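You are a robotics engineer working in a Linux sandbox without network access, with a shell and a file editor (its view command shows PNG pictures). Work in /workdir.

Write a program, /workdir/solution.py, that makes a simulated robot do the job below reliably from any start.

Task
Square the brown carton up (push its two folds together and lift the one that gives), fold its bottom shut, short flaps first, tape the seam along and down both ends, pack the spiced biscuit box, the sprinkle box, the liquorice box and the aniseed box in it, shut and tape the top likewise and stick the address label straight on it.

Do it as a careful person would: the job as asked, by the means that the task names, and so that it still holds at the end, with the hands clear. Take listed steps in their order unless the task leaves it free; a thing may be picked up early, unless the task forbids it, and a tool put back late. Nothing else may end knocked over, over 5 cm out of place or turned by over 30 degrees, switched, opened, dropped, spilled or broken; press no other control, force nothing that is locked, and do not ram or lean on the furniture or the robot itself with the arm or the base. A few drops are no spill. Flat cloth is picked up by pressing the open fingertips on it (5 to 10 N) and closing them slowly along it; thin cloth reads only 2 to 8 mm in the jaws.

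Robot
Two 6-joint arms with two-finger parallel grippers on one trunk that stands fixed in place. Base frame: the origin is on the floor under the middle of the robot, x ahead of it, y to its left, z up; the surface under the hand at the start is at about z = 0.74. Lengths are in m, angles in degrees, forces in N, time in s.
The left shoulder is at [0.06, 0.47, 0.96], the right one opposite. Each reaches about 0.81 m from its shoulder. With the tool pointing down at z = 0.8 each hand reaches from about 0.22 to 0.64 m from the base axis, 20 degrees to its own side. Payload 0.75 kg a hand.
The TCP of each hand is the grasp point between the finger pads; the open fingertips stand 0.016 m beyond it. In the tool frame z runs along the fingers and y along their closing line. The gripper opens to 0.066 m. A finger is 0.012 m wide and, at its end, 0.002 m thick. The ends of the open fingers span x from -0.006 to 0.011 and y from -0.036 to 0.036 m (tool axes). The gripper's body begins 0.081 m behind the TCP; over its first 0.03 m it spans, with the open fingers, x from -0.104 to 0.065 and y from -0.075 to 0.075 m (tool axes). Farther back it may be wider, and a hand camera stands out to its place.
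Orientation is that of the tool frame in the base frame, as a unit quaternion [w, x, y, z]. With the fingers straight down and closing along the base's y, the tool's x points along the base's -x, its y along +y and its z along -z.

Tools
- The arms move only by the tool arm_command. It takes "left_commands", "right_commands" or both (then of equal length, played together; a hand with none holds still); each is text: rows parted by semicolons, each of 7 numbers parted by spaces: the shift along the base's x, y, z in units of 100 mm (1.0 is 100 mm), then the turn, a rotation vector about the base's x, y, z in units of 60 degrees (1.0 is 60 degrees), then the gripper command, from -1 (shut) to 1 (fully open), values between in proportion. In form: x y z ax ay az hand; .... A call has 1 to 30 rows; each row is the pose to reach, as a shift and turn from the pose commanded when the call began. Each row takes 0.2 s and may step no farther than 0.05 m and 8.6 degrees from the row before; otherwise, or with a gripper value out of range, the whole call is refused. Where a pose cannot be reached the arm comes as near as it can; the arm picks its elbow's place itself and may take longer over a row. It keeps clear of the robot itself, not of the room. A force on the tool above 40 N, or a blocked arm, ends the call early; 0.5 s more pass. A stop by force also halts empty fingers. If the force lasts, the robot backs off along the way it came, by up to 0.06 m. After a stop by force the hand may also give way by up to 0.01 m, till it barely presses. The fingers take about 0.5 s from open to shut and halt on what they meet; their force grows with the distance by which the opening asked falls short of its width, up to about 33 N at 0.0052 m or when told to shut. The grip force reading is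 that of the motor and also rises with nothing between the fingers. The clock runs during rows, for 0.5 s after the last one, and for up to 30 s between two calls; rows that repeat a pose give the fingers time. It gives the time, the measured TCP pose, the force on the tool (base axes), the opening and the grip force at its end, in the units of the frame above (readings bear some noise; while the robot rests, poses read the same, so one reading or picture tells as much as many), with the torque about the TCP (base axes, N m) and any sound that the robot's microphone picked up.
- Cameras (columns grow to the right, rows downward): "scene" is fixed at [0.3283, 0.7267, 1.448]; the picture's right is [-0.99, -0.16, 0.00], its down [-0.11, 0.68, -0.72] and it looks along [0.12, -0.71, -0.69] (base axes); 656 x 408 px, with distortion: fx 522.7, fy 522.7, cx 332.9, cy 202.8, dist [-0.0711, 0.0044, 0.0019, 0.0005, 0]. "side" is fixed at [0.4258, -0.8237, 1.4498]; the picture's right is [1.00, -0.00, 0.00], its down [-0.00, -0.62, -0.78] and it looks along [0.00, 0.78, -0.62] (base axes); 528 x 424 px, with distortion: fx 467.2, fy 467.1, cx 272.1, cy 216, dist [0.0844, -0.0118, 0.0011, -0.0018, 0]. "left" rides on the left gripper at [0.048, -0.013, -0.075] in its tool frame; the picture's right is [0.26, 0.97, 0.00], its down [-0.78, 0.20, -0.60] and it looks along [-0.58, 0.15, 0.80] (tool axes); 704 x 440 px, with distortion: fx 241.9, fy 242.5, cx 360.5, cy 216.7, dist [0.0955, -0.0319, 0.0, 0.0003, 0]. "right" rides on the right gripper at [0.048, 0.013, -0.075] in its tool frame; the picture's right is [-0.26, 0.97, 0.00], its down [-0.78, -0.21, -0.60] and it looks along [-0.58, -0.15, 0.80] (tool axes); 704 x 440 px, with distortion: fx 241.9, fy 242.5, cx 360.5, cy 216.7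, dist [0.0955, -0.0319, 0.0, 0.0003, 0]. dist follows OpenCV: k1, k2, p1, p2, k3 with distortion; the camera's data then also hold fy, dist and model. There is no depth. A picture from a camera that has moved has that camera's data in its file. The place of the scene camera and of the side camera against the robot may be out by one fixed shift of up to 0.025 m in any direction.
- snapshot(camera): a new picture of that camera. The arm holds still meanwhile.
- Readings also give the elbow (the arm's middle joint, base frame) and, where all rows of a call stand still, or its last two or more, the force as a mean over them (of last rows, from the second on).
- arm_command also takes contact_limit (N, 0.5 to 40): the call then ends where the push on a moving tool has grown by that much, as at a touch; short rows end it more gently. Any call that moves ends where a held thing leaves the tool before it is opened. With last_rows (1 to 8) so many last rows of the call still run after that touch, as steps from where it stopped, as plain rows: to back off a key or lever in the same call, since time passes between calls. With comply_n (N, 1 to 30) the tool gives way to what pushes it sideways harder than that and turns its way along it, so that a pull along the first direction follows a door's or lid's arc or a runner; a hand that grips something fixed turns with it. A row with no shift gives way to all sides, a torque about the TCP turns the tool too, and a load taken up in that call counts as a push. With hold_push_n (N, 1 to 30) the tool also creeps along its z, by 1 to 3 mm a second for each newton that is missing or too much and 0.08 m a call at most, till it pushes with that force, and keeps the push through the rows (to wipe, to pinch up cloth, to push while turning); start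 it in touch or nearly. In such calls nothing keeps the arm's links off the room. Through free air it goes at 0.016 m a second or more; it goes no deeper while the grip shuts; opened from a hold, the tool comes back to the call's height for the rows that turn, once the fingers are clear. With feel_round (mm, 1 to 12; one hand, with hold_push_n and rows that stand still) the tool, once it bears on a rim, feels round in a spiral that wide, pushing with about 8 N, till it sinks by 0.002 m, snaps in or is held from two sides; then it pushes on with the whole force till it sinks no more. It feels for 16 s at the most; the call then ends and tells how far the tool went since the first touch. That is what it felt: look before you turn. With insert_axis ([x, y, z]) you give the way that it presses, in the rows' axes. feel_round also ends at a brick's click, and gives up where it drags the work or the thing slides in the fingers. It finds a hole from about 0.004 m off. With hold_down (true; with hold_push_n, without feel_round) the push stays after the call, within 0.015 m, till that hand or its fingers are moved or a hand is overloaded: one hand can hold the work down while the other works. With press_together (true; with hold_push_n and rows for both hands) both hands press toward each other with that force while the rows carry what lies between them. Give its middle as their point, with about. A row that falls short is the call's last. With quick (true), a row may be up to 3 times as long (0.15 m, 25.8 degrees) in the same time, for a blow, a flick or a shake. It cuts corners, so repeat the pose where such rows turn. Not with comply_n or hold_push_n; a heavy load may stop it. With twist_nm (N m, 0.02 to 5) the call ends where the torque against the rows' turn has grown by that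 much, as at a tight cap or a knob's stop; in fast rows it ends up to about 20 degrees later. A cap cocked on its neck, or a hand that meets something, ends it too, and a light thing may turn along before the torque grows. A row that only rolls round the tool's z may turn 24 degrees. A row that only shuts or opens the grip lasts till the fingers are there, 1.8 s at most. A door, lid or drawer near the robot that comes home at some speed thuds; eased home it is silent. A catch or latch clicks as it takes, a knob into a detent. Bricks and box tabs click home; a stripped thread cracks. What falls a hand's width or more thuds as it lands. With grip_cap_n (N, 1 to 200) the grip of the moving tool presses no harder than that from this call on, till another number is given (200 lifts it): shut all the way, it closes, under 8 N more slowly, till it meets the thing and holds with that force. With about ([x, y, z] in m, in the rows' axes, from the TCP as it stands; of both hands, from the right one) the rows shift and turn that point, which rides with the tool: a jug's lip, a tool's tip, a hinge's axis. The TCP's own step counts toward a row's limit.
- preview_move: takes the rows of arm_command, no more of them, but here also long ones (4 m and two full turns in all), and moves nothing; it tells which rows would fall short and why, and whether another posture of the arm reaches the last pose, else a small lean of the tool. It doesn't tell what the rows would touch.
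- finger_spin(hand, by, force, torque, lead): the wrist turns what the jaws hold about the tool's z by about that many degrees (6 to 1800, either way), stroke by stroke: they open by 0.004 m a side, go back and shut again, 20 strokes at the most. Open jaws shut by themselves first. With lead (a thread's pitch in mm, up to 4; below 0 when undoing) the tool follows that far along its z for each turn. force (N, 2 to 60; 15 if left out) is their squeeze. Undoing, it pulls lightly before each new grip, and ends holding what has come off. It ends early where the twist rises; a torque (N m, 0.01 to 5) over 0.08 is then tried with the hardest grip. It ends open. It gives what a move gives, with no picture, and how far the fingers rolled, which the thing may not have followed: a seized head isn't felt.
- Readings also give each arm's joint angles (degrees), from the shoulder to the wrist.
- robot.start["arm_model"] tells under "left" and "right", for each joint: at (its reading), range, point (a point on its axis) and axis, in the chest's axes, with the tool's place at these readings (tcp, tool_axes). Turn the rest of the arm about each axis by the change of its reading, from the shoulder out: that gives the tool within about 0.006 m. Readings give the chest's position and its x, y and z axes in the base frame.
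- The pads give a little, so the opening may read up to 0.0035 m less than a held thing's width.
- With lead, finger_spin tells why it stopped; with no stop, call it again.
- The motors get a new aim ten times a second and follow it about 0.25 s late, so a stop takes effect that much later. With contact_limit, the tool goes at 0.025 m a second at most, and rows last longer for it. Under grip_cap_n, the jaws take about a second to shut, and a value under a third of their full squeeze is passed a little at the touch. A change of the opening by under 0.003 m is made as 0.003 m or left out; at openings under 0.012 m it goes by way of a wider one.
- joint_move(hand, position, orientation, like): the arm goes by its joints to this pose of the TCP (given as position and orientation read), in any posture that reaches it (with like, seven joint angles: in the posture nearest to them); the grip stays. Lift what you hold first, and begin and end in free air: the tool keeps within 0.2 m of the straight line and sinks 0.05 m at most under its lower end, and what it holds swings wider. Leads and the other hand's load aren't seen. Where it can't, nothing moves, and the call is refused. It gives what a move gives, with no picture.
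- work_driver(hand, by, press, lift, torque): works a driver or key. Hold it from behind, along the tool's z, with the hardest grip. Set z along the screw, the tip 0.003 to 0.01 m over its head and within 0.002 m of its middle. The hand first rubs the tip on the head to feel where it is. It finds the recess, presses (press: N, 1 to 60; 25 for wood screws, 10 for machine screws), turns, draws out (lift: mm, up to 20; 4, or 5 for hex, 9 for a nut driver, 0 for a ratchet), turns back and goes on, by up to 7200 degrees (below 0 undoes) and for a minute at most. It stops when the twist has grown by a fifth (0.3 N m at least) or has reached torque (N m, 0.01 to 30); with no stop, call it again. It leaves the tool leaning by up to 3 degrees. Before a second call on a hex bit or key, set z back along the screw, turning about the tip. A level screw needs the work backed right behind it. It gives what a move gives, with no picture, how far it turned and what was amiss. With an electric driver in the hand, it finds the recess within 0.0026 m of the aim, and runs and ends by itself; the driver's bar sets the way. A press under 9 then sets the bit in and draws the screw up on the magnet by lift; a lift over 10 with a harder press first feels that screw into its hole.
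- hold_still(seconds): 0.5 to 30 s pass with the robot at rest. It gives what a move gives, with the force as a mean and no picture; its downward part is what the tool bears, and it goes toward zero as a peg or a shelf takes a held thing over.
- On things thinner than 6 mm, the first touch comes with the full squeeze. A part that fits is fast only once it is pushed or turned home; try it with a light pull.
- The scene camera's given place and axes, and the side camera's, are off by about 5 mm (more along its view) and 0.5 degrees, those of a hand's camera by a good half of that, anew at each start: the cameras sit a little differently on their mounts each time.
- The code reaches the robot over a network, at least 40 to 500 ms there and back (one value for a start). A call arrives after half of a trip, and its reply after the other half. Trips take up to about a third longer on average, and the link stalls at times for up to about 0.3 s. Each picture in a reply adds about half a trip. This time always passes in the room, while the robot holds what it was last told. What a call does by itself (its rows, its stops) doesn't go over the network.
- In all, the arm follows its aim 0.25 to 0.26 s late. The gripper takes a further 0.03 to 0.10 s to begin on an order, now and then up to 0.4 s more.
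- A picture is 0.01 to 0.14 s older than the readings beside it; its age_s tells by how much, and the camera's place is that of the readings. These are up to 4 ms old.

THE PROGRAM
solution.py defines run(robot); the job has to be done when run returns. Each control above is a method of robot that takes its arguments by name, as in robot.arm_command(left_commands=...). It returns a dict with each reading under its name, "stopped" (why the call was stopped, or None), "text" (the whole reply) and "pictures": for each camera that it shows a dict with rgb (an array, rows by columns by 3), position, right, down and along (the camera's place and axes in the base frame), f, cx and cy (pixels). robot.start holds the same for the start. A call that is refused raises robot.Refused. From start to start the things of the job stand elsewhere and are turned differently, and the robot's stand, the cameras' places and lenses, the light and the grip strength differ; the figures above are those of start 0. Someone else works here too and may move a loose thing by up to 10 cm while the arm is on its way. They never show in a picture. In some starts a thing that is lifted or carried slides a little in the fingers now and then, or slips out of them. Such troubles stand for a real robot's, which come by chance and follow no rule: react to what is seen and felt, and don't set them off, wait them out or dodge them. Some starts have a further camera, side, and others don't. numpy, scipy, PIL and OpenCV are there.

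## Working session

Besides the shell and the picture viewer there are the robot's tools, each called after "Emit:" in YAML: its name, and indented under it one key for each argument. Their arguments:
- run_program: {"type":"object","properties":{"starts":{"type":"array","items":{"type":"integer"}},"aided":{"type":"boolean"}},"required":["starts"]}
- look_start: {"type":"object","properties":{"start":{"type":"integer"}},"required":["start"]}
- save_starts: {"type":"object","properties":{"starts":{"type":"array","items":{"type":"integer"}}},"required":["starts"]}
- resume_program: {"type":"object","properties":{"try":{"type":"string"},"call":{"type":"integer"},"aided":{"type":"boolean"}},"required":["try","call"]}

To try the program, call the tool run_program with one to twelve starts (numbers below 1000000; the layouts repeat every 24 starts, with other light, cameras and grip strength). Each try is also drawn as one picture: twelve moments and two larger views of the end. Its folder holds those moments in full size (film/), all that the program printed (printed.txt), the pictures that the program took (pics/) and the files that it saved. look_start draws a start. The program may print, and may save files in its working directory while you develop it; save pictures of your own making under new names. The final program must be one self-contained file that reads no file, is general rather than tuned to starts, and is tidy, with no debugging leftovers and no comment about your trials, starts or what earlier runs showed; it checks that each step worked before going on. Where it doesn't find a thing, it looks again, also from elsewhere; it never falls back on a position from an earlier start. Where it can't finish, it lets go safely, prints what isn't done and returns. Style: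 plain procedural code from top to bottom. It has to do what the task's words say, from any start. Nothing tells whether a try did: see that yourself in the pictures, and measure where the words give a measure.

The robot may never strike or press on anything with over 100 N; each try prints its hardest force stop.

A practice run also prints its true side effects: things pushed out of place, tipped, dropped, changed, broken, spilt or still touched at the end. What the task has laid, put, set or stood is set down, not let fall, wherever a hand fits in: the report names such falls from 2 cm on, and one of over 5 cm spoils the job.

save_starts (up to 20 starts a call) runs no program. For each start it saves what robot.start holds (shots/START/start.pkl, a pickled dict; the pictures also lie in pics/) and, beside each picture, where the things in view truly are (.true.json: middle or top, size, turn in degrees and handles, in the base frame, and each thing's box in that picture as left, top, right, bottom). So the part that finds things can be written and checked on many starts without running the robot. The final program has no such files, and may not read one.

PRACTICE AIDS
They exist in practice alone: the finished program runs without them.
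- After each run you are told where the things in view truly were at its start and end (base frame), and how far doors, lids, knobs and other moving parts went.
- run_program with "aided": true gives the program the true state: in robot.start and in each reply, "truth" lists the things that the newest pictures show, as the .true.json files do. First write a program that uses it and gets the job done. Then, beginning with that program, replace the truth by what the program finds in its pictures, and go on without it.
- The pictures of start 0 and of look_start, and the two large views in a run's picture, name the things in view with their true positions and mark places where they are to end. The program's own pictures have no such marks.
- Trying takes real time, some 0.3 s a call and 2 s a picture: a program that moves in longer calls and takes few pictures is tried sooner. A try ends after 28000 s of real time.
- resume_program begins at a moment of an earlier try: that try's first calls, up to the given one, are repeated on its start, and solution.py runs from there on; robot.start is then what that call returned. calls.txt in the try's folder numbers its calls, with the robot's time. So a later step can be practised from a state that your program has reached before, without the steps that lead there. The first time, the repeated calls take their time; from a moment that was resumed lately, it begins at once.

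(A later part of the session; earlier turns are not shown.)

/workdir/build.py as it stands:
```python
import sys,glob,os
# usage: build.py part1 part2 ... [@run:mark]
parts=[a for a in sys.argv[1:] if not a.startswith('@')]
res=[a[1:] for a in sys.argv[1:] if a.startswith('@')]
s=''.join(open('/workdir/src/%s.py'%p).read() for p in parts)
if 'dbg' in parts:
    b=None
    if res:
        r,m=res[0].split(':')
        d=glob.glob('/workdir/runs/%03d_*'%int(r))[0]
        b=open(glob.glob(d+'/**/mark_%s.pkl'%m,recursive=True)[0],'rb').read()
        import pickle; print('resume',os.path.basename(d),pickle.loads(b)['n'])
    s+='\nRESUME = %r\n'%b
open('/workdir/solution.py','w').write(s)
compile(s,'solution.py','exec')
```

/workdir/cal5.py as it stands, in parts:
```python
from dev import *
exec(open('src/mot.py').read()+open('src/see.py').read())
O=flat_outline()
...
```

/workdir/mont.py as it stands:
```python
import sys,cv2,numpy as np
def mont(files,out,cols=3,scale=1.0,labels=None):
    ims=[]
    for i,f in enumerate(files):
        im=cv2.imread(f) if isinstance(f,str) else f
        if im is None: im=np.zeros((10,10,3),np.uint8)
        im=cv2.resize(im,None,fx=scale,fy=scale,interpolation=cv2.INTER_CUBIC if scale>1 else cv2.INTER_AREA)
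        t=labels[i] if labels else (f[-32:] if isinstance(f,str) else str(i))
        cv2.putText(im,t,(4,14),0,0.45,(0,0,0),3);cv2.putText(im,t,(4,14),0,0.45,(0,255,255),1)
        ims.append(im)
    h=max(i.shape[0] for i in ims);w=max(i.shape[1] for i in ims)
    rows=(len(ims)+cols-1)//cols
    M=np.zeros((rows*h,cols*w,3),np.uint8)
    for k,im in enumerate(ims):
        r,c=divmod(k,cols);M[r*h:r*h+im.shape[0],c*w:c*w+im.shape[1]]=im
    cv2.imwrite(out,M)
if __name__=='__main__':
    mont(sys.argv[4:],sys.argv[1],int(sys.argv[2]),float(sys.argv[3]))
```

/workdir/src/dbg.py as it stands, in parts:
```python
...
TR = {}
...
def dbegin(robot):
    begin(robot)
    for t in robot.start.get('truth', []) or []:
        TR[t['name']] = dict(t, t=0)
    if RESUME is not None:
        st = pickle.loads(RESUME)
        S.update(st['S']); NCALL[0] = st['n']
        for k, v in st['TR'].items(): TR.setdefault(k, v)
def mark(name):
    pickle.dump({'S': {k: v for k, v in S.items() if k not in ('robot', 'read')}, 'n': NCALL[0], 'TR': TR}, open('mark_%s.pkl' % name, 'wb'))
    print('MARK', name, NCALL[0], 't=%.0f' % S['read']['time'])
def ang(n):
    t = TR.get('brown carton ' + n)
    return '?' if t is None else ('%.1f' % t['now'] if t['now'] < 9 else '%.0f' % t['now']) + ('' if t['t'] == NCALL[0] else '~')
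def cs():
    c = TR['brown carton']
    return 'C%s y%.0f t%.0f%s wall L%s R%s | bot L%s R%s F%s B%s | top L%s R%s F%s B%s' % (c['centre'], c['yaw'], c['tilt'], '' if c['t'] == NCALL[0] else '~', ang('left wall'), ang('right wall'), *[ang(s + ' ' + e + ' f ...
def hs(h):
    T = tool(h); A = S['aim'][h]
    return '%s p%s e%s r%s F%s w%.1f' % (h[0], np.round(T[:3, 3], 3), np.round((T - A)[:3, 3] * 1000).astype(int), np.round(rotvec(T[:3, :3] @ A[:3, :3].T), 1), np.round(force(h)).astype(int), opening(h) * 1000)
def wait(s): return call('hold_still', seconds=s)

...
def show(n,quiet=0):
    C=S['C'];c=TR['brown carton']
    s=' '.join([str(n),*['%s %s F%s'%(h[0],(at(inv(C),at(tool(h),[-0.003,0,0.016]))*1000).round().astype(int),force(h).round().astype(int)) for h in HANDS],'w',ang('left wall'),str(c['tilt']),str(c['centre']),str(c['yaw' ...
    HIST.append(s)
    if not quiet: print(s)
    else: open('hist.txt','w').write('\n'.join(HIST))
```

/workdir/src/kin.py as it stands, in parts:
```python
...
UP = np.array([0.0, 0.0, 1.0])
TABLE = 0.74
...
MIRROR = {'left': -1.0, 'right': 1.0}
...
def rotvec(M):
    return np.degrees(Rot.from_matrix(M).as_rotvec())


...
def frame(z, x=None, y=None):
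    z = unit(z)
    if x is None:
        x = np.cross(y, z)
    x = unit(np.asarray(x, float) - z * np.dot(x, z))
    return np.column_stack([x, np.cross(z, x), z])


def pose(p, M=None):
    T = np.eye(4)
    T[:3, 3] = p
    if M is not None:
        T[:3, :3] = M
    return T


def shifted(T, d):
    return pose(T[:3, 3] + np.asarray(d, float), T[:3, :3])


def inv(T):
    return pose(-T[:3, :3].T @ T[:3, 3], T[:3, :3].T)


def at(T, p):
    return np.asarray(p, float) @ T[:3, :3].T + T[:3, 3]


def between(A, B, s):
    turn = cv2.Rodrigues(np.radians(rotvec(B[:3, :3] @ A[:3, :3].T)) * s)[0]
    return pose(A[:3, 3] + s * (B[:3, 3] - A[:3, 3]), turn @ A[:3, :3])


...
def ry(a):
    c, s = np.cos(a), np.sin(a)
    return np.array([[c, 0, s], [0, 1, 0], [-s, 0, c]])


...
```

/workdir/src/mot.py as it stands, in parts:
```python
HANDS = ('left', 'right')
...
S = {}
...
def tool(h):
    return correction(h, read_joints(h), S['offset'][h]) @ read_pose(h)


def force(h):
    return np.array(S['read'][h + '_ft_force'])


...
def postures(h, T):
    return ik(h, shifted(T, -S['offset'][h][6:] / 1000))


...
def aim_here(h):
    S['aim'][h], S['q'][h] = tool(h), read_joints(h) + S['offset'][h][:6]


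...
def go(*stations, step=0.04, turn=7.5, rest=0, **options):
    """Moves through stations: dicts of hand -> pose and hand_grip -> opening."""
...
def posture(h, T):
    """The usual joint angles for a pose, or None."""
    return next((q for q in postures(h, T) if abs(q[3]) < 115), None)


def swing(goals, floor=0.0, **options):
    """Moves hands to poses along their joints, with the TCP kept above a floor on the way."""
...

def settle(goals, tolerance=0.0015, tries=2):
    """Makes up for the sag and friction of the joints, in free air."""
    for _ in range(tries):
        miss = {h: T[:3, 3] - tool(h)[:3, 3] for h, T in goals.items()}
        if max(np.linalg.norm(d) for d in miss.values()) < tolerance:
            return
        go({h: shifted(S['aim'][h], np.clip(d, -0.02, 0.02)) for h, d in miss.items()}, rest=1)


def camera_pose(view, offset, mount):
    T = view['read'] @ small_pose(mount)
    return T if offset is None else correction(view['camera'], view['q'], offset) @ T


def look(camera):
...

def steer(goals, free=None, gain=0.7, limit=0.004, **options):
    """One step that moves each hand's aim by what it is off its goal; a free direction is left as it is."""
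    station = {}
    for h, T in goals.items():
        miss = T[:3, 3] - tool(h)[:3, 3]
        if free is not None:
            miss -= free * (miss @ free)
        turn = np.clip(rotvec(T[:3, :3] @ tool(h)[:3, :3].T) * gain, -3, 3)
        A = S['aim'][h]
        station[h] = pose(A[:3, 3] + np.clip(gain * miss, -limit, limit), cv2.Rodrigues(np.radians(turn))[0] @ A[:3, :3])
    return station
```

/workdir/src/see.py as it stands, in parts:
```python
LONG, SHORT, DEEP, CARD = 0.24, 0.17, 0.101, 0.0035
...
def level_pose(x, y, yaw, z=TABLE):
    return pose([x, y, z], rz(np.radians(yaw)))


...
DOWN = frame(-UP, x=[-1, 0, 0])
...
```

```bash
cd /workdir && python3 - <<'E'
s=open('src/mot.py').read()
i=s.index("def settle(");j=s.index("def camera_pose")
s=s[:i]+'''def settle(goals, tolerance=0.0015, tries=2):
    """Makes up for the sag and friction of the joints, in free air."""
    for _ in range(tries):
        if max(np.linalg.norm((T - tool(h))[:3, 3]) for h, T in goals.items()) < tolerance:
            return
        for h in goals:
            shift, turn = (tool(h) - S['aim'][h])[:3, 3], tool(h)[:3, :3] @ S['aim'][h][:3, :3].T
            if np.linalg.norm(shift) > 0.008 or np.linalg.norm(rotvec(turn)) > 2.5:
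                S['sent'][h] = pose(S['sent'][h][:3, 3] + shift, turn @ S['sent'][h][:3, :3])
                aim_here(h)
        go(steer(goals, gain=0.9, limit=0.05), rest=1)


'''+s[j:]
s=s.replace("def steer(goals, free=None, gain=0.7, limit=0.004, **options):","def steer(goals, free=None, gain=0.7, limit=0.004):").replace("* gain, -3, 3)","* gain, -700 * limit, 700 * limit)")
open('src/mot.py','w').write(s)
E
cat > src/sq.py <<'E'


CORNER = {'left': np.array([-0.003, 0, 0.016]), 'right': np.array([0.008, 0, 0.016])}


def pusher(h, y, z, lean):
    """A hand leaning outward with a corner of its fingertips at (y, z) of the lying carton."""
    a = np.radians(lean)
    M = frame([0, MIRROR[h] * np.sin(a), -np.cos(a)], x=[0, 1, 0])
    return pose(np.array([0, y, z]) - M @ CORNER[h], M)


def on_arc(C, angle, squeeze=0.003, down=0.0):
    """Both hands on the two folds while the short walls stand at an angle."""
    t = np.radians(angle)
    left, right = np.interp(angle, [25, 60, 100], [15, 32, 53]), np.interp(angle, [25, 55, 100, 135, 150], [20, 5, -30, -32, -22])
    face, past = np.radians(13 - right), 0.012
    y = -LONG / 2 - SHORT * np.cos(t) - 0.003 * np.sin(t) - past * np.sin(face) + squeeze
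    z = 0.005 + SHORT * np.sin(t) - past * np.cos(face) - down
    return {'left': C @ pusher('left', LONG / 2 + CARD * np.sin(t) - squeeze, 0.011 * np.sin(np.radians(left)), left),
            'right': C @ pusher('right', y, z, right)}


def push_folds(C, height):
    """Pushes the folds together and lifts the upper one. True once the carton has opened."""
    across = C[:3, 1]
    start = {'left': C @ pusher('left', LONG / 2 + 0.008, 0.006, 15), 'right': C @ pusher('right', -LONG / 2 - SHORT - 0.012, height, 20)}
    swing({h: shifted(T, 0.1 * UP) for h, T in start.items()}, floor=0.9, rest=1)
    settle({h: shifted(T, 0.1 * UP) for h, T in start.items()}, 0.006)
    go({h: shifted(T, 0.02 * UP) for h, T in start.items()}, dict(start, left_grip=0.05, right_grip=0.05, step=0.006), rest=1)
    settle(start, 0.001, 3)
    lift, drag, flat, before = 0.0, [], None, None
    for _ in range(60):
        tips = {h: at(inv(C), at(tool(h), CORNER[h])) for h in HANDS}
        span, push = np.linalg.norm((tips['left'] - tips['right'])[1:]), -force('right') @ across
        if span > LONG + SHORT + 0.004:
            drag = drag[-1:] + [np.clip(push, 0, 8)]
        push -= np.mean(drag or [3])
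        if span < LONG + SHORT - 0.008 and lift < 0.04:
            return False
        if flat is None and push > 4 and span < LONG + SHORT + 0.004 and before - span < 0.0007:
            flat = span
        before = span
        if flat and lift > 0.05 and span < flat - 0.005:
            return True
        if flat and (push > 8 or lift < 0.02) and lift < 0.07:
            lift += 0.005 if lift < 0.02 else 0.008
        station = steer({'left': C @ pusher('left', 0, 0, 15), 'right': C @ pusher('right', 0, height + lift, 20)},
                        free=across, limit=0.008 if flat else 0.002)
        station['left'][2, 3] = S['aim']['left'][2, 3] + np.clip((force('left')[2] - 7) / 2500, -0.0015, 0.0015)
        station['left'][:3, 3] -= across * np.clip(tips['left'][1] - LONG / 2, 0, 0.003) * (force('left') @ across < 22)
        station['right'][:3, 3] += across * np.clip(((13 if lift < 0.07 else 19) - push) / 2000, -0.001, 0.002 + lift / 30)
        if not go(station, rest=1):
            return False
        show('%.0f %.1f %.0f' % (lift * 1000, span * 1000, push), 1)
    return False


def pinch(h, B, along, tilt=0.0, gap=0.0):
    """Open fingertips on the middle of an end wall of the carton B, their line along a direction in it."""
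    inward = MIRROR[h] * B[:3, 1]
    M = frame(inward, x=np.cross(along, B[:3, 1]))
    M = M @ ry(np.radians(tilt))
    return pose(B[:3, 3] - inward * (LONG / 2 + CARD + gap) - M @ [0.0025, 0, 0.016 + 0.005 * abs(np.sin(np.radians(tilt)))], M)
E
sed -i "s/at(tool(h),\[-0.003,0,0.016\])/at(tool(h),CORNER[h])/" src/dbg.py
cat > src/e3.py <<'E'
def run(robot):
    dbegin(robot)
    C=S['C']
    print(push_folds(C,0.008));show('open')
    go(on_arc(C,30,0.008),on_arc(C,38,0.005),on_arc(C,46,0.005),on_arc(C,55,0.005),step=0.006);show(55)
    D=level_pose(0.35,-0.095,0)
    go(*[on_arc(between(C,D,s),55,0.005) for s in (0.33,0.66,1)],step=0.012,turn=3)
    C=S['C']=D;show('slid')
    go(*[on_arc(C,a) for a in range(60,101,8)],step=0.008);show(100)
    go({'right':on_arc(C,103,0.003,0.005)['right']},step=0.004,rest=2)
    go({'left':shifted(S['aim']['left'],[0,0.03,0.005]),'step':0.005},{'left':shifted(S['aim']['left'],[0,0.11,0.15])},{'left':shifted(S['aim']['left'],[0,0.25,0.25])});show('out')
    for a in (120,132,142):
        go(*[{'right':on_arc(C,b,0.0,0.003)['right']} for b in (a-6,a)],step=0.008,rest=2);show(a)
    go(*[{'right':on_arc(C,b,0.0,0.0)['right']} for b in range(135,75,-8)],step=0.008)
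    go({'right':shifted(S['aim']['right'],[0,-0.04,0.06])});show('free')
    mark('square')
E
python3 build.py kin cam mot see dbg start sq e3 @19:cal
```

```text
resume 019_start18 27
```

Emit:
resume_program:
  try: "019_start18"
  call: 27
  aided: true

```text
start 18: the program ran to its end; ended at 118 s after 38 calls; force stops 0; side effects: none; picture: runs/038_start18/film.png
truly, at the start (base frame, m): brown carton middle [0.45, 0.035, 0.742], turned -90.0 degrees; spiced biscuit box middle [0.371, 0.256, 0.76], turned 163.0 degrees; brown carton inside top [0.405, 0.035, 0.828], turned -90.0 degrees; sprinkle box middle [0.468, 0.392, 0.76], turned 17.0 degrees; liquorice box middle [0.609, 0.355, 0.755], turned 0.0 degrees; aniseed box middle [0.637, 0.107, 0.756], turned -41.0 degrees; address label middle [0.665, -0.32, 0.815], turned -90.0 degrees; brown carton front bottom flap middle [0.356, 0.035, 0.742], turned to 0.0 degrees (shut 90.0, open 0.0); brown carton back bottom flap middle [0.356, -0.135, 0.752], turned to 0.0 degrees (shut 90.0, open 0.0); brown carton left bottom flap middle [0.36, 0.07, 0.749], turned to 0.0 degrees (shut 90.0, open 0.0); brown carton right bottom flap middle [0.36, -0.17, 0.745], turned to -0.0 degrees (shut 90.0, open 0.0); brown carton back wall middle [0.45, -0.135, 0.752], turned to 178.0 degrees (shut 90.0, open 0.0); brown carton left wall middle [0.45, 0.07, 0.749], turned to 2.0 degrees (shut 90.0, open 0.0); brown carton right wall middle [0.45, -0.17, 0.745], turned to 2.0 degrees (shut 90.0, open 0.0); brown carton left top flap middle [0.54, 0.07, 0.749], turned to 0.0 degrees (shut 90.0, open 0.0); brown carton front top flap middle [0.544, 0.035, 0.742], turned to 0.0 degrees (shut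 90.0, open 0.0)
truly, at the end (base frame, m): brown carton middle [0.366, -0.125, 0.742], turned -90.0 degrees; spiced biscuit box middle [0.371, 0.256, 0.76], turned 163.0 degrees; brown carton inside top [0.321, -0.126, 0.828], turned -90.0 degrees; sprinkle box middle [0.468, 0.392, 0.76], turned 17.0 degrees; liquorice box middle [0.609, 0.355, 0.755], turned 0.0 degrees; aniseed box middle [0.639, 0.107, 0.756], turned -42.0 degrees; address label middle [0.665, -0.32, 0.815], turned -90.0 degrees; brown carton right wall middle [0.366, -0.253, 0.828], turned to 85.6 degrees (shut 90.0, open 0.0); brown carton right bottom flap middle [0.277, -0.254, 0.828], turned to -0.0 degrees (shut 90.0, open 0.0); brown carton back wall middle [0.366, -0.138, 0.915], turned to 94.4 degrees (shut 90.0, open 0.0); brown carton back bottom flap middle [0.272, -0.139, 0.915], turned to 0.0 degrees (shut 90.0, open 0.0); brown carton right top flap middle [0.456, -0.253, 0.828], turned to -0.0 degrees (shut 90.0, open 0.0); brown carton back top flap middle [0.459, -0.137, 0.915], turned to 0.0 degrees (shut 90.0, open 0.0); blue tape gun middle [0.459, -0.393, 0.769], turned -10.0 degrees; brown carton front bottom flap middle [0.272, -0.126, 0.742], turned to 0.9 degrees (shut 90.0, open 0.0); brown carton front top flap middle [0.459, -0.124, 0.742], turned to 0.2 degrees (shut 90.0, open 0.0)
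truly, parts that move: brown carton front bottom flap turns from 90 (shut) to 0 (open) degrees: 0 at the start, 0 to 0.9 on the way, 0.9 at the end; brown carton back bottom flap turns from 90 (shut) to 0 (open) degrees: 0 at the start, 0 to 0 on the way, 0 at the end; brown carton left bottom flap turns from 90 (shut) to 0 (open) degrees: 0 at the start, 0 to 0 on the way, 0 at the end; brown carton right bottom flap turns from 90 (shut) to 0 (open) degrees: -0 at the start, -0 to -0 on the way, -0 at the end; brown carton back wall turns from 90 (shut) to 0 (open) degrees: 178 at the start, 45 to 178 on the way, 94.4 at the end; brown carton left wall turns from 90 (shut) to 0 (open) degrees: 2 at the start, 2 to 135 on the way, 135 at the end; brown carton right wall turns from 90 (shut) to 0 (open) degrees: 2 at the start, 2 to 135 on the way, 85.6 at the end; brown carton left top flap turns from 90 (shut) to 0 (open) degrees: 0 at the start, 0 to 0 on the way, 0 at the end
True
open l [  2 122   4] F[-2 15 10] r [   1 -280   57] F[ -1 -12  -3] w 19 0 [0.453, 0.038, 0.742] -90.0
55 l [  7 125   8] F[3 4 6] r [   2 -226  133] F[-4 -6  1] w 51 1 [0.457, 0.04, 0.743] -91.0
slid l [ 19 133   7] F[-1 14  9] r [   2 -221  132] F[ 4 -2  1] w 50 1 [0.37, -0.082, 0.743] -90.0
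100 l [ 15 130  11] F[2 5 5] r [   2 -100  173] F[-4 -4 12] w 97 2 [0.368, -0.085, 0.746] -89.0
out l [  1 370 255] F[ 0  1 -4] r [  2 -87 172] F[-2  0 17] w 99 0 [0.368, -0.085, 0.742] -89.0
120 l [  1 370 256] F[ 0  0 -4] r [ -2 -38 156] F[-1  3 14] w 117 1 [0.368, -0.086, 0.743] -89.0
132 l [  1 370 257] F[ 0  0 -2] r [  0 -20 125] F[ -5 -10   6] w 135 0 [0.368, -0.112, 0.742] -90.0
142 l [  1 370 257] F[ 0  0 -3] r [  5  -5 125] F[-4 -9 31] w 135 0 [0.373, -0.097, 0.742] -90.0
free l [  2 370 258] F[ 0  0 -2] r [  -3 -201  218] F[ 0  1 -2] w 135~ 0 [0.366, -0.125, 0.742] -90.0
MARK square 65 t=118
```

```bash
cd /workdir && cat >> src/dbg.py <<'E'
def body():
    """true pose of the tube's middle from the walls' and flaps' centres"""
    g=lambda n:np.array(TR['brown carton '+n]['centre']) if 'brown carton '+n in TR else None
    return g
E
cat > src/e3.py <<'E'
def run(robot):
    dbegin(robot)
    B=level_pose(0.366,-0.131,0,TABLE+0.088);X=np.array([1.,0,0])
    def both(B,tilt,gap): return {h:pinch(h,B,B[:3,0],tilt,gap) for h in HANDS}
    T=both(B,35,0.03)
    print([ (T[h][:3,:3].round(2),posture(h,T[h])) for h in HANDS])
E
cat > t.py <<'E'
from dev import *
exec(open('src/mot.py').read()+open('src/see.py').read()+open('src/sq.py').read())
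S['offset']={h:np.zeros(9) for h in HANDS}
def pinch(h,B,side,tilt=0.0,gap=0.0):
    inward=MIRROR[h]*B[:3,1]
    M=frame(inward,x=-side)@ry(np.radians(tilt))
    return pose(B[:3,3]-inward*(LONG/2+CARD+gap)-M@[-0.003 if tilt>0 else 0.0025,0,0.016],M)
B=level_pose(0.366,-0.131,0,TABLE+0.088)
for name,B,tilt in (('lie',B,35),('up',level_pose(0.4,0,0,0.93),0),('45',level_pose(0.4,0,0,0.93)@pose([0,0,0],ry(np.pi/4)),0),('90',level_pose(0.4,0,0,0.877)@pose([0,0,0],ry(np.pi/2)),0),('-90',level_pose(0.4,0,0,0.877)@pose([0,0,0],ry(-np.pi/2)),0),('180',level_pose(0.4,0,0,0.877)@pose([0,0,0],ry(np.pi)),-25)):
    for h in HANDS:
        T=pinch(h,B,B[:3,2],tilt);print(name,h,T[:3,3].round(3),T[:3,2].round(2),[q.round() for q in postures(h,T)])
E
python3 t.py
```

```text
lie left [0.366 0.007 0.835] [ 0.   -0.82 -0.57] [array([  44.,   36.,  101.,   93.,   36., -124.]), array([ 44.,  36., 101., -87., -36.,  56.])]
lie right [ 0.366 -0.269  0.835] [ 0.    0.82 -0.57] [array([   7.,   22.,  130.,   78.,   56., -146.]), array([   7.,   22.,  130., -102.,  -56.,   34.])]
up left [0.4   0.14  0.932] [ 0. -1.  0.] [array([  21.,   31.,  117.,  108.,   79., -150.]), array([ 21.,  31., 117., -72., -79.,  30.])]
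up right [ 0.4   -0.14   0.932] [0. 1. 0.] [array([  21.,   31.,  117.,  108.,   79., -150.]), array([ 21.,  31., 117., -72., -79.,  30.])]
45 left [0.402 0.14  0.932] [ 0. -1.  0.] [array([  21.,   31.,  117.,  108.,   79., -105.]), array([ 21.,  31., 117., -72., -79.,  75.])]
45 right [ 0.402 -0.14   0.932] [0. 1. 0.] [array([  21.,   31.,  117.,  108.,   79., -105.]), array([ 21.,  31., 117., -72., -79.,  75.])]
90 left [0.402 0.14  0.877] [ 0. -1.  0.] [array([ 21.,  41., 115., 109.,  81., -67.]), array([ 21.,  41., 115., -71., -81., 113.])]
90 right [ 0.402 -0.14   0.877] [0. 1. 0.] [array([ 21.,  41., 115., 109.,  81., -67.]), array([ 21.,  41., 115., -71., -81., 113.])]
-90 left [0.398 0.14  0.877] [ 0. -1.  0.] [array([ 21.,  40., 116., 109.,  82., 113.]), array([ 21.,  40., 116., -71., -82., -67.])]
-90 right [ 0.398 -0.14   0.877] [0. 1. 0.] [array([ 21.,  40., 116., 109.,  82., 113.]), array([ 21.,  40., 116., -71., -82., -67.])]
180 left [0.4   0.139 0.881] [ 0.   -0.91 -0.42] [array([ 24.,  26., 116.,  92.,  56.,  43.]), array([  24.,   26.,  116.,  -88.,  -56., -137.])]
180 right [ 0.4   -0.139  0.881] [ 0.    0.91 -0.42] [array([ 24.,  26., 116.,  92.,  56.,  43.]), array([  24.,   26.,  116.,  -88.,  -56., -137.])]
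```

```bash
cd /workdir && python3 - <<'E'
s=open('src/sq.py').read()
s=s[:s.index("def pinch(")]+'''def pinch(B, back, tilt, gap):
    """Both hands with open fingertips on the end walls of the carton B; their backs face a direction in it."""
    goals = {}
    for h in HANDS:
        inward = MIRROR[h] * B[:3, 1]
        M = frame(inward, x=-B[:3, :3] @ back) @ ry(np.radians(tilt))
        goals[h] = pose(B[:3, 3] - inward * (LONG / 2 + CARD + gap) - M @ [0.0025, 0, 0.016 + 0.0055 * abs(np.sin(np.radians(tilt)))], M)
    return goals
'''
open('src/sq.py','w').write(s)
E
cat > src/e3.py <<'E'
def flap_tip(h,B,half,a,r=0.06,lean=15,hinge=0.047):
    t=np.radians(a);m=MIRROR[h];l=np.radians(lean)
    M=frame([0,m*np.sin(l),-np.cos(l)],x=[0,m,0])
    p=np.array([0,-m*(half-r*np.sin(t)+0.002*np.cos(t)),hinge+r*np.cos(t)+0.002*np.sin(t)])
    return B@pose(p-M@[np.interp(a,[90,120],[0.008,-0.003]),0,0.016],M)
def run(robot):
    dbegin(robot)
    B=level_pose(0.366,-0.131,0,TABLE+0.088)
    swing(pinch(shifted(B,0.12*UP),UP,35,0.03),floor=0.95)
    go(dict(pinch(B,UP,35,0.02),left_grip=0.066,right_grip=0.066),step=0.02,rest=1);settle(pinch(B,UP,35,0.02),0.002)
    go(pinch(B,UP,35,-0.008),step=0.006,rest=2);print(cs(),hs('left'),hs('right'))
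    H=level_pose(0.40,0,0,TABLE+0.18)
    go(pinch(shifted(B,0.06*UP),UP,20,-0.008),pinch(H,UP,0,-0.008),step=0.015,turn=4);print(cs(),hs('left'),hs('right'))
    go(*[pinch(H@pose([0,0,0],ry(np.radians(a))),UP,0,-0.008) for a in (30,60,90)],step=0.015,turn=5);print(cs(),hs('left'),hs('right'))
    E=level_pose(0.40,0,0,TABLE+0.1372)
    F=E@pose([0,0,0],ry(np.pi/2))
    go(pinch(F,UP,0,-0.008),step=0.006,rest=2);print(cs())
    go(pinch(F,UP,0,0.02),step=0.006);go(pinch(F,UP,0,0.06));print(cs())
    print([TR['brown carton '+n]['centre'] for n in ('left wall','right wall','back wall') if 'brown carton '+n in TR])
    go(pinch(shifted(F,0.1*UP),UP,0,0.08))
    mark('stood')
    swing({h:flap_tip(h,E,0.122,-25) for h in HANDS},floor=0.97)
    go({'left_grip':0.04,'right_grip':0.04})
    for top in (60,90,135):
        go(*[{h:flap_tip(h,E,0.122,a) for h in HANDS} for a in range(-15,top+1,15)],step=0.01,rest=2);print(top,cs(),hs('left'),hs('right'))
        if top==90: look('scene')
        go(*[{h:flap_tip(h,E,0.122,a) for h in HANDS} for a in range(top,-16,-15)],step=0.012,rest=2);print('rel',cs())
    look('scene');look('side')
    mark('short')
E
python3 build.py kin cam mot see dbg start sq e3 @38:square
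```

```text
resume 038_start18 65
```

Emit:
resume_program:
  try: "038_start18"
  call: 65
  aided: true

```text
start 18: the program ran to its end; ended at 181 s after 22 calls; force stops 0; side effects: none; picture: runs/039_start18/film.png
truly, at the start (base frame, m): brown carton middle [0.45, 0.035, 0.742], turned -90.0 degrees; spiced biscuit box middle [0.371, 0.256, 0.76], turned 163.0 degrees; brown carton inside top [0.405, 0.035, 0.828], turned -90.0 degrees; sprinkle box middle [0.468, 0.392, 0.76], turned 17.0 degrees; liquorice box middle [0.609, 0.355, 0.755], turned 0.0 degrees; aniseed box middle [0.637, 0.107, 0.756], turned -41.0 degrees; address label middle [0.665, -0.32, 0.815], turned -90.0 degrees; brown carton front bottom flap middle [0.356, 0.035, 0.742], turned to 0.0 degrees (shut 90.0, open 0.0); brown carton back bottom flap middle [0.356, -0.135, 0.752], turned to 0.0 degrees (shut 90.0, open 0.0); brown carton left bottom flap middle [0.36, 0.07, 0.749], turned to 0.0 degrees (shut 90.0, open 0.0); brown carton right bottom flap middle [0.36, -0.17, 0.745], turned to -0.0 degrees (shut 90.0, open 0.0); brown carton back wall middle [0.45, -0.135, 0.752], turned to 178.0 degrees (shut 90.0, open 0.0); brown carton left wall middle [0.45, 0.07, 0.749], turned to 2.0 degrees (shut 90.0, open 0.0); brown carton right wall middle [0.45, -0.17, 0.745], turned to 2.0 degrees (shut 90.0, open 0.0); brown carton left top flap middle [0.54, 0.07, 0.749], turned to 0.0 degrees (shut 90.0, open 0.0); brown carton front top flap middle [0.544, 0.035, 0.742], turned to 0.0 degrees (shut 90.0, open 0.0)
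truly, at the end (base frame, m): brown carton middle [0.347, 0.124, 0.742], turned -81.0 degrees; spiced biscuit box middle [0.367, 0.287, 0.76], turned -175.0 degrees; brown carton inside top [0.303, 0.117, 0.828], turned -81.0 degrees; sprinkle box middle [0.468, 0.392, 0.76], turned 17.0 degrees; liquorice box middle [0.609, 0.355, 0.755], turned 0.0 degrees; aniseed box middle [0.639, 0.107, 0.756], turned -42.0 degrees; address label middle [0.665, -0.32, 0.815], turned -90.0 degrees; brown carton left top flap middle [0.427, 0.191, 0.796], turned to 0.3 degrees (shut 90.0, open 0.0); brown carton left wall middle [0.338, 0.177, 0.796], turned to 36.8 degrees (shut 90.0, open 0.0); brown carton back wall middle [0.369, -0.01, 0.847], turned to 143.2 degrees (shut 90.0, open 0.0); brown carton back top flap middle [0.462, 0.006, 0.847], turned to 0.2 degrees (shut 90.0, open 0.0); brown carton right wall middle [0.378, -0.062, 0.793], turned to 36.8 degrees (shut 90.0, open 0.0); brown carton back bottom flap middle [0.277, -0.025, 0.847], turned to 0.3 degrees (shut 90.0, open 0.0); brown carton right top flap middle [0.467, -0.048, 0.793], turned to -0.3 degrees (shut 90.0, open 0.0); brown carton right bottom flap middle [0.289, -0.077, 0.793], turned to -0.3 degrees (shut 90.0, open 0.0); brown carton left bottom flap middle [0.249, 0.162, 0.796], turned to 0.0 degrees (shut 90.0, open 0.0)
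truly, parts that move: brown carton front bottom flap turns from 90 (shut) to 0 (open) degrees: 0 at the start, 0 to 0.9 on the way, 0.9 at the end; brown carton back bottom flap turns from 90 (shut) to 0 (open) degrees: 0 at the start, 0 to 0.3 on the way, 0.3 at the end; brown carton left bottom flap turns from 90 (shut) to 0 (open) degrees: 0 at the start, 0 to 0 on the way, 0 at the end; brown carton right bottom flap turns from 90 (shut) to 0 (open) degrees: -0 at the start, -0.3 to -0 on the way, -0.3 at the end; brown carton back wall turns from 90 (shut) to 0 (open) degrees: 178 at the start, 45 to 178 on the way, 143.2 at the end; brown carton left wall turns from 90 (shut) to 0 (open) degrees: 2 at the start, 2 to 135 on the way, 36.8 at the end; brown carton right wall turns from 90 (shut) to 0 (open) degrees: 2 at the start, 2 to 135 on the way, 36.8 at the end; brown carton left top flap turns from 90 (shut) to 0 (open) degrees: 0 at the start, 0 to 0.3 on the way, 0.3 at the end
C[0.365, -0.124, 0.742] y-90 t0 wall L85 R85 | bot L0.0 R-0.0 F0.9~ B0.0 | top L0.0 R-0.0 F0.2~ B0.0 l p[0.371 0.006 0.839] e[ 5  7 -2] r[ 0.5 -0.2  0.3] F[-5 11  2] w65.9 r p[ 0.369 -0.271  0.839] e[  3 -11  -2] r[-0.6 -0.1 -0.8] F[-3 -8  1] w65.9
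C[0.39, 0.026, 0.764] y-89 t11 wall L70 R70 | bot L0.0 R-0.0 F0.9~ B0.0 | top L0.0 R-0.0 F0.2~ B0.0 l p[0.402 0.134 0.923] e[2 2 1] r[0.1 0.1 0.5] F[1 0 1] w65.9 r p[ 0.401 -0.135  0.921] e[ 1 -4 -1] r[-0.2 -0.  -0.3] F[-4 -3  1] w65.9
C[0.37, 0.073, 0.78] y-77 t19 wall L43 R43 | bot L0.0~ R-0.0 F0.9~ B0.0 | top L0.0 R-0.0 F0.7 B0.0 l p[0.413 0.135 0.931] e[11  3 11] r[-1.2 -1.6  1. ] F[3 0 6] w65.5 r p[ 0.403 -0.133  0.921] e[ 1 -1  1] r[ 0.  -0.2  0. ] F[-2 -3  1] w65.9
C[0.351, 0.129, 0.78] y-78 t19 wall L17 R17 | bot L0.0~ R-0.0 F0.9~ B0.0 | top L0.3 R-0.0 F0.6 B0.0
C[0.347, 0.124, 0.742] y-81 t0 wall L37 R37 | bot L0.0 R-0.3 F0.9~ B0.0~ | top L0.3 R-0.3 F0.6 B0.2
[[0.338, 0.177, 0.796], [0.378, -0.062, 0.793], [0.369, -0.01, 0.847]]
MARK stood 76 t=147
60 C[0.347, 0.124, 0.742] y-81 t0 wall L37 R37 | bot L0.0~ R-0.3 F0.9~ B0.3 | top L0.3 R-0.3 F0.6 B0.2 l p[0.399 0.084 0.97 ] e[-1  1  1] r[0.1 0.1 0.4] F[-4  6 -1] w40.0 r p[ 0.4   -0.084  0.97 ] e[ 0 -1  1] r[ 0.1 -0.1 -0.3] F[-5 -5 -2] w40.0
rel C[0.347, 0.124, 0.742] y-81 t0 wall L37 R37 | bot L0.0 R-0.3 F0.9~ B0.3 | top L0.3 R-0.3 F0.6~ B0.2
90 C[0.347, 0.124, 0.742] y-81 t0 wall L37 R37 | bot L0.0~ R-0.3 F0.9~ B0.3 | top L0.3 R-0.3 F0.6 B0.2 l p[0.401 0.075 0.942] e[1 1 2] r[-0.4 -0.1  0.2] F[ 1 -1  2] w40.0 r p[ 0.399 -0.075  0.942] e[-1 -1  3] r[ 0.3 -0.3 -0.2] F[2 2 2] w40.0
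rel C[0.347, 0.124, 0.742] y-81 t0 wall L37 R37 | bot L0.0 R-0.3 F0.9~ B0.3 | top L0.3 R-0.3 F0.6~ B0.2
135 C[0.347, 0.124, 0.742] y-81 t0 wall L37 R37 | bot L0.0~ R-0.3 F0.9~ B0.3 | top L0.3 R-0.3 F0.6 B0.2 l p[0.4   0.079 0.902] e[0 0 3] r[-0.3  0.   0.1] F[ 2 -4  1] w40.0 r p[ 0.4  -0.08  0.9 ] e[0 0 1] r[ 0.2  0.2 -0.3] F[4 4 1] w40.0
rel C[0.347, 0.124, 0.742] y-81 t0 wall L37 R37 | bot L0.0 R-0.3 F0.9~ B0.3 | top L0.3 R-0.3 F0.6~ B0.2
MARK short 87 t=180
```

```bash
cd /workdir && cat > src/e3.py <<'E'
def run(robot):
    dbegin(robot)
    B=level_pose(0.366,-0.131,0,TABLE+0.088)
    def sh(n):
        c=TR['brown carton'];print(n,c['centre'],c['tilt'],ang('right wall'),TR['brown carton right wall']['centre'],*['%s e%s F%s'%(tool(h)[:3,3].round(3),((tool(h)-S['aim'][h])[:3,3]*1000).round().astype(int),force(h).round().astype(int)) for h in HANDS])
    swing(pinch(shifted(B,0.12*UP),UP,35,0.03),floor=0.95)
    go(dict(pinch(B,UP,35,0.02),left_grip=0.066,right_grip=0.066),step=0.02,rest=1);settle(pinch(B,UP,35,0.02),0.002)
    go(pinch(B,UP,35,-0.008),step=0.006,rest=2);sh('pinch')
    for z in (0.01,0.02,0.04,0.06):
        go(pinch(shifted(B,z*UP),UP,35,-0.008),step=0.01);sh(z)
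    wait(5);sh('wait')
    for t in (25,15,0):
        go(pinch(shifted(B,0.06*UP),UP,t,-0.008),turn=4);sh(t)
E
python3 build.py kin cam mot see dbg start sq e3 @38:square
```

```text
resume 038_start18 65
```

Emit:
resume_program:
  try: "038_start18"
  call: 65
  aided: true

```text
start 18: the program ran to its end; ended at 147 s after 13 calls; force stops 0; side effects: parcel right is still touched; parcel left is still touched; picture: runs/040_start18/film.png
truly, at the start (base frame, m): brown carton middle [0.45, 0.035, 0.742], turned -90.0 degrees; spiced biscuit box middle [0.371, 0.256, 0.76], turned 163.0 degrees; brown carton inside top [0.405, 0.035, 0.828], turned -90.0 degrees; sprinkle box middle [0.468, 0.392, 0.76], turned 17.0 degrees; liquorice box middle [0.609, 0.355, 0.755], turned 0.0 degrees; aniseed box middle [0.637, 0.107, 0.756], turned -41.0 degrees; address label middle [0.665, -0.32, 0.815], turned -90.0 degrees; brown carton front bottom flap middle [0.356, 0.035, 0.742], turned to 0.0 degrees (shut 90.0, open 0.0); brown carton back bottom flap middle [0.356, -0.135, 0.752], turned to 0.0 degrees (shut 90.0, open 0.0); brown carton left bottom flap middle [0.36, 0.07, 0.749], turned to 0.0 degrees (shut 90.0, open 0.0); brown carton right bottom flap middle [0.36, -0.17, 0.745], turned to -0.0 degrees (shut 90.0, open 0.0); brown carton back wall middle [0.45, -0.135, 0.752], turned to 178.0 degrees (shut 90.0, open 0.0); brown carton left wall middle [0.45, 0.07, 0.749], turned to 2.0 degrees (shut 90.0, open 0.0); brown carton right wall middle [0.45, -0.17, 0.745], turned to 2.0 degrees (shut 90.0, open 0.0); brown carton left top flap middle [0.54, 0.07, 0.749], turned to 0.0 degrees (shut 90.0, open 0.0); brown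 carton front top flap middle [0.544, 0.035, 0.742], turned to 0.0 degrees (shut 90.0, open 0.0)
truly, at the end (base frame, m): brown carton middle [0.367, -0.088, 0.761], turned -90.0 degrees; spiced biscuit box middle [0.371, 0.256, 0.76], turned 163.0 degrees; sprinkle box middle [0.468, 0.392, 0.76], turned 17.0 degrees; liquorice box middle [0.609, 0.355, 0.755], turned 0.0 degrees; aniseed box middle [0.639, 0.107, 0.756], turned -42.0 degrees; address label middle [0.665, -0.32, 0.815], turned -90.0 degrees; brown carton right wall middle [0.367, -0.235, 0.861], turned to 62.5 degrees (shut 90.0, open 0.0); brown carton left wall middle [0.367, 0.005, 0.825], turned to 62.5 degrees (shut 90.0, open 0.0); brown carton right bottom flap middle [0.277, -0.235, 0.861], turned to -0.0 degrees (shut 90.0, open 0.0); brown carton right top flap middle [0.457, -0.235, 0.861], turned to -0.0 degrees (shut 90.0, open 0.0); brown carton left top flap middle [0.457, 0.005, 0.825], turned to 0.0 degrees (shut 90.0, open 0.0); brown carton left bottom flap middle [0.277, 0.005, 0.825], turned to 0.0 degrees (shut 90.0, open 0.0); brown carton back wall middle [0.367, -0.142, 0.926], turned to 117.5 degrees (shut 90.0, open 0.0); brown carton back bottom flap middle [0.273, -0.141, 0.926], turned to 0.0 degrees (shut 90.0, open 0.0); brown carton back top flap middle [0.461, -0.142, 0.926], turned to 0.0 degrees (shut 90.0, open 0.0); brown carton front top flap middle [0.461, -0.089, 0.761], turned to 0.2 degrees (shut 90.0, open 0.0)
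truly, parts that move: brown carton front bottom flap turns from 90 (shut) to 0 (open) degrees: 0 at the start, 0 to 0.9 on the way, 0.9 at the end; brown carton back bottom flap turns from 90 (shut) to 0 (open) degrees: 0 at the start, 0 to 0 on the way, 0 at the end; brown carton left bottom flap turns from 90 (shut) to 0 (open) degrees: 0 at the start, 0 to 0 on the way, 0 at the end; brown carton right bottom flap turns from 90 (shut) to 0 (open) degrees: -0 at the start, -0 to -0 on the way, -0 at the end; brown carton back wall turns from 90 (shut) to 0 (open) degrees: 178 at the start, 94.4 to 178 on the way, 117.5 at the end; brown carton left wall turns from 90 (shut) to 0 (open) degrees: 2 at the start, 2 to 85.6 on the way, 62.5 at the end; brown carton right wall turns from 90 (shut) to 0 (open) degrees: 2 at the start, 2 to 85.6 on the way, 62.5 at the end; brown carton left top flap turns from 90 (shut) to 0 (open) degrees: 0 at the start, 0 to 0 on the way, 0 at the end
pinch [0.365, -0.124, 0.742] 0 85 [0.365, -0.253, 0.828] [0.371 0.006 0.839] e[ 5  8 -2] F[-5 11  2] [ 0.368 -0.271  0.839] e[  2 -10  -2] F[-2 -8  1]
0.01 [0.365, -0.124, 0.743] 1 85 [0.365, -0.252, 0.831] [0.371 0.007 0.844] e[ 5  8 -7] F[ 0  6 -3] [ 0.37  -0.271  0.848] e[  4 -10  -3] F[ 1 -6 -5]
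0.02 [0.365, -0.124, 0.746] 2 84 [0.364, -0.251, 0.838] [0.371 0.007 0.855] e[ 5  8 -6] F[ 1  6 -2] [ 0.369 -0.27   0.859] e[  3 -10  -2] F[ 2 -8 -3]
0.04 [0.364, -0.112, 0.762] 10 70 [0.363, -0.247, 0.868] [0.37  0.002 0.876] e[ 4  4 -5] F[-1  2 -2] [ 0.365 -0.265  0.878] e[-1 -4 -3] F[ 0 -2 -4]
0.06 [0.364, -0.103, 0.76] 9 69 [0.363, -0.241, 0.863] [0.368 0.003 0.898] e[ 2  4 -3] F[ 0  2 -2] [ 0.367 -0.264  0.897] e[ 1 -3 -4] F[-2 -3 -4]
wait [0.365, -0.103, 0.761] 9 68 [0.364, -0.24, 0.865] [0.37  0.002 0.901] e[4 3 0] F[ 2  1 -3] [ 0.368 -0.264  0.899] e[ 2 -3 -2] F[ 0 -3 -4]
25 [0.365, -0.091, 0.759] 8 65 [0.365, -0.235, 0.859] [0.369 0.002 0.903] e[3 2 5] F[0 0 2] [ 0.366 -0.264  0.897] e[ 0 -2 -1] F[ 2 -1  0]
15 [0.366, -0.09, 0.76] 9 64 [0.365, -0.236, 0.86] [0.369 0.002 0.898] e[3 1 3] F[0 1 3] [ 0.365 -0.265  0.893] e[-1 -2 -2] F[-2 -3  1]
0 [0.367, -0.089, 0.761] 9 62 [0.367, -0.235, 0.861] [0.37  0.004 0.893] e[4 3 3] F[-4  6  4] [ 0.367 -0.266  0.89 ] e[ 1 -3 -1] F[-2 -3  2]
```

```bash
cd /workdir && cat > src/e3.py <<'E'
def run(robot):
    dbegin(robot)
    C=S['C'];h='right'
    for name,p,w,M in (('card',[0,-0.2,0.0135],0.0,DOWN),('card open',[0,-0.2,0.0135],0.04,DOWN),('card lean',[0,-0.2,0.016],0.04,frame([0,0.5,-0.866],x=[0,1,0]))):
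        T=C@pose(np.array(p)-M[:,2]*0.016,M)
        swing({h:shifted(T,0.08*UP)},floor=0.85);go({h:shifted(T,0.005*UP),h+'_grip':w},rest=1)
        for k in range(12):
            go({h:shifted(S['aim'][h],-0.002*UP)})
            if force(h)[2]>15: break
        print(name,force(h))
        A=S['aim'][h]
        for d in (0.02,0.04,0.06,0.03,0,-0.02):
            go({h:shifted(A,[0,-d,0])},step=0.005);print(' ',d,force(h),tool(h)[:3,3].round(3),TR['brown carton']['centre'])
        go({h:shifted(T,0.08*UP)})
E
python3 build.py kin cam mot see dbg start sq e3 @19:cal
```

```text
resume 019_start18 27
```

Emit:
resume_program:
  try: "019_start18"
  call: 27
  aided: true

```text
start 18: the program ran to its end; ended at 123 s after 58 calls; force stops 0; side effects: none; picture: runs/041_start18/film.png
truly, at the start (base frame, m): brown carton middle [0.45, 0.035, 0.742], turned -90.0 degrees; spiced biscuit box middle [0.371, 0.256, 0.76], turned 163.0 degrees; brown carton inside top [0.405, 0.035, 0.828], turned -90.0 degrees; sprinkle box middle [0.468, 0.392, 0.76], turned 17.0 degrees; liquorice box middle [0.609, 0.355, 0.755], turned 0.0 degrees; aniseed box middle [0.637, 0.107, 0.756], turned -41.0 degrees; address label middle [0.665, -0.32, 0.815], turned -90.0 degrees; brown carton front bottom flap middle [0.356, 0.035, 0.742], turned to 0.0 degrees (shut 90.0, open 0.0); brown carton back bottom flap middle [0.356, -0.135, 0.752], turned to 0.0 degrees (shut 90.0, open 0.0); brown carton left bottom flap middle [0.36, 0.07, 0.749], turned to 0.0 degrees (shut 90.0, open 0.0); brown carton right bottom flap middle [0.36, -0.17, 0.745], turned to -0.0 degrees (shut 90.0, open 0.0); brown carton back wall middle [0.45, -0.135, 0.752],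 turned to 178.0 degrees (shut 90.0, open 0.0); brown carton left wall middle [0.45, 0.07, 0.749], turned to 2.0 degrees (shut 90.0, open 0.0); brown carton right wall middle [0.45, -0.17, 0.745], turned to 2.0 degrees (shut 90.0, open 0.0); brown carton left top flap middle [0.54, 0.07, 0.749], turned to 0.0 degrees (shut 90.0, open 0.0); brown carton front top flap middle [0.544, 0.035, 0.742], turned to 0.0 degrees (shut 90.0, open 0.0)
truly, at the end (base frame, m): brown carton middle [0.469, 0.091, 0.742], turned -85.0 degrees; spiced biscuit box middle [0.371, 0.256, 0.76], turned 163.0 degrees; brown carton inside top [0.425, 0.087, 0.828], turned -85.0 degrees; sprinkle box middle [0.468, 0.392, 0.76], turned 17.0 degrees; liquorice box middle [0.609, 0.355, 0.755], turned 0.0 degrees; aniseed box middle [0.646, 0.11, 0.756], turned -50.0 degrees; address label middle [0.665, -0.32, 0.815], turned -90.0 degrees; brown carton back wall middle [0.485, -0.078, 0.752], turned to 178.0 degrees (shut 90.0, open 0.0); brown carton back bottom flap middle [0.391, -0.087, 0.752], turned to 0.0 degrees (shut 90.0, open 0.0); brown carton back top flap middle [0.578, -0.07, 0.752], turned to 0.0 degrees (shut 90.0, open 0.0); blue tape gun middle [0.462, -0.402, 0.769], turned -9.0 degrees; brown carton front bottom flap middle [0.376, 0.082, 0.742], turned to -0.0 degrees (shut 90.0, open 0.0); label feeder middle [0.691, -0.32, 0.777], turned -90.0 degrees; brown carton front top flap middle [0.562, 0.1, 0.742], turned to 0.0 degrees (shut 90.0, open 0.0); brown carton left bottom flap middle [0.376, 0.117, 0.749], turned to 0.1 degrees (shut 90.0, open 0.0); brown carton left wall middle [0.466, 0.126, 0.749], turned to 2.0 degrees (shut 90.0, open 0.0)
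truly, parts that move: brown carton front bottom flap turns from 90 (shut) to 0 (open) degrees: 0 at the start, 0 to 0 on the way, -0 at the end; brown carton back bottom flap turns from 90 (shut) to 0 (open) degrees: 0 at the start, 0 to 0 on the way, 0 at the end; brown carton left bottom flap turns from 90 (shut) to 0 (open) degrees: 0 at the start, 0 to 0.1 on the way, 0.1 at the end; brown carton right bottom flap turns from 90 (shut) to 0 (open) degrees: -0 at the start, -0 to -0 on the way, 0 at the end; brown carton back wall turns from 90 (shut) to 0 (open) degrees: 178 at the start, 178 to 178 on the way, 178 at the end; brown carton left wall turns from 90 (shut) to 0 (open) degrees: 2 at the start, 2 to 2 on the way, 2 at the end; brown carton right wall turns from 90 (shut) to 0 (open) degrees: 2 at the start, 2 to 2 on the way, 2 at the end; brown carton left top flap turns from 90 (shut) to 0 (open) degrees: 0 at the start, 0 to 0 on the way, 0 at the end
card [-8.  -7.3 18.1]
  0.02 [2.5 7.2 7.4] [ 0.449 -0.17   0.766] [0.45, 0.032, 0.746]
  0.04 [3.7 7.7 7.2] [ 0.449 -0.19   0.766] [0.45, 0.015, 0.746]
  0.06 [1.9 7.6 8.5] [ 0.45  -0.209  0.766] [0.451, -0.001, 0.746]
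  0.03 [-7.3 -8.8 15.1] [ 0.458 -0.201  0.765] [0.457, 0.007, 0.746]
  0 [ -4.9 -10.6  13.3] [ 0.464 -0.176  0.765] [0.461, 0.032, 0.746]
  -0.02 [-4.1 -9.1 12.3] [ 0.465 -0.158  0.765] [0.461, 0.05, 0.746]
card open [-9.  -6.5 15.9]
  0.02 [3.4 7.6 5.7] [ 0.449 -0.172  0.765] [0.462, 0.049, 0.746]
  0.04 [2.  6.7 6.5] [ 0.45  -0.192  0.765] [0.46, 0.033, 0.746]
  0.06 [2.4 7.  5.8] [ 0.45  -0.212  0.765] [0.459, 0.016, 0.746]
  0.03 [-6.2 -8.5 12.6] [ 0.456 -0.203  0.765] [0.466, 0.025, 0.746]
  0 [-3.5 -8.2 10.9] [ 0.46  -0.175  0.765] [0.466, 0.053, 0.746]
  -0.02 [-3.3 -7.3  8.1] [ 0.46  -0.153  0.765] [0.466, 0.072, 0.746]
card lean [-8.3 -6.5 16.5]
  0.02 [4.  6.9 6.2] [ 0.452 -0.178  0.764] [0.465, 0.068, 0.746]
  0.04 [3.1 5.8 7.7] [ 0.451 -0.197  0.764] [0.463, 0.053, 0.746]
  0.06 [3.3 6.4 9.9] [ 0.45  -0.217  0.764] [0.462, 0.037, 0.746]
  0.03 [-5.5 -9.5 17.9] [ 0.46  -0.209  0.764] [0.468, 0.047, 0.746]
  0 [-3.1 -9.1 13.5] [ 0.465 -0.182  0.764] [0.47, 0.072, 0.746]
  -0.02 [-3.1 -8.3 13.4] [ 0.466 -0.163  0.764] [0.469, 0.09, 0.746]
```

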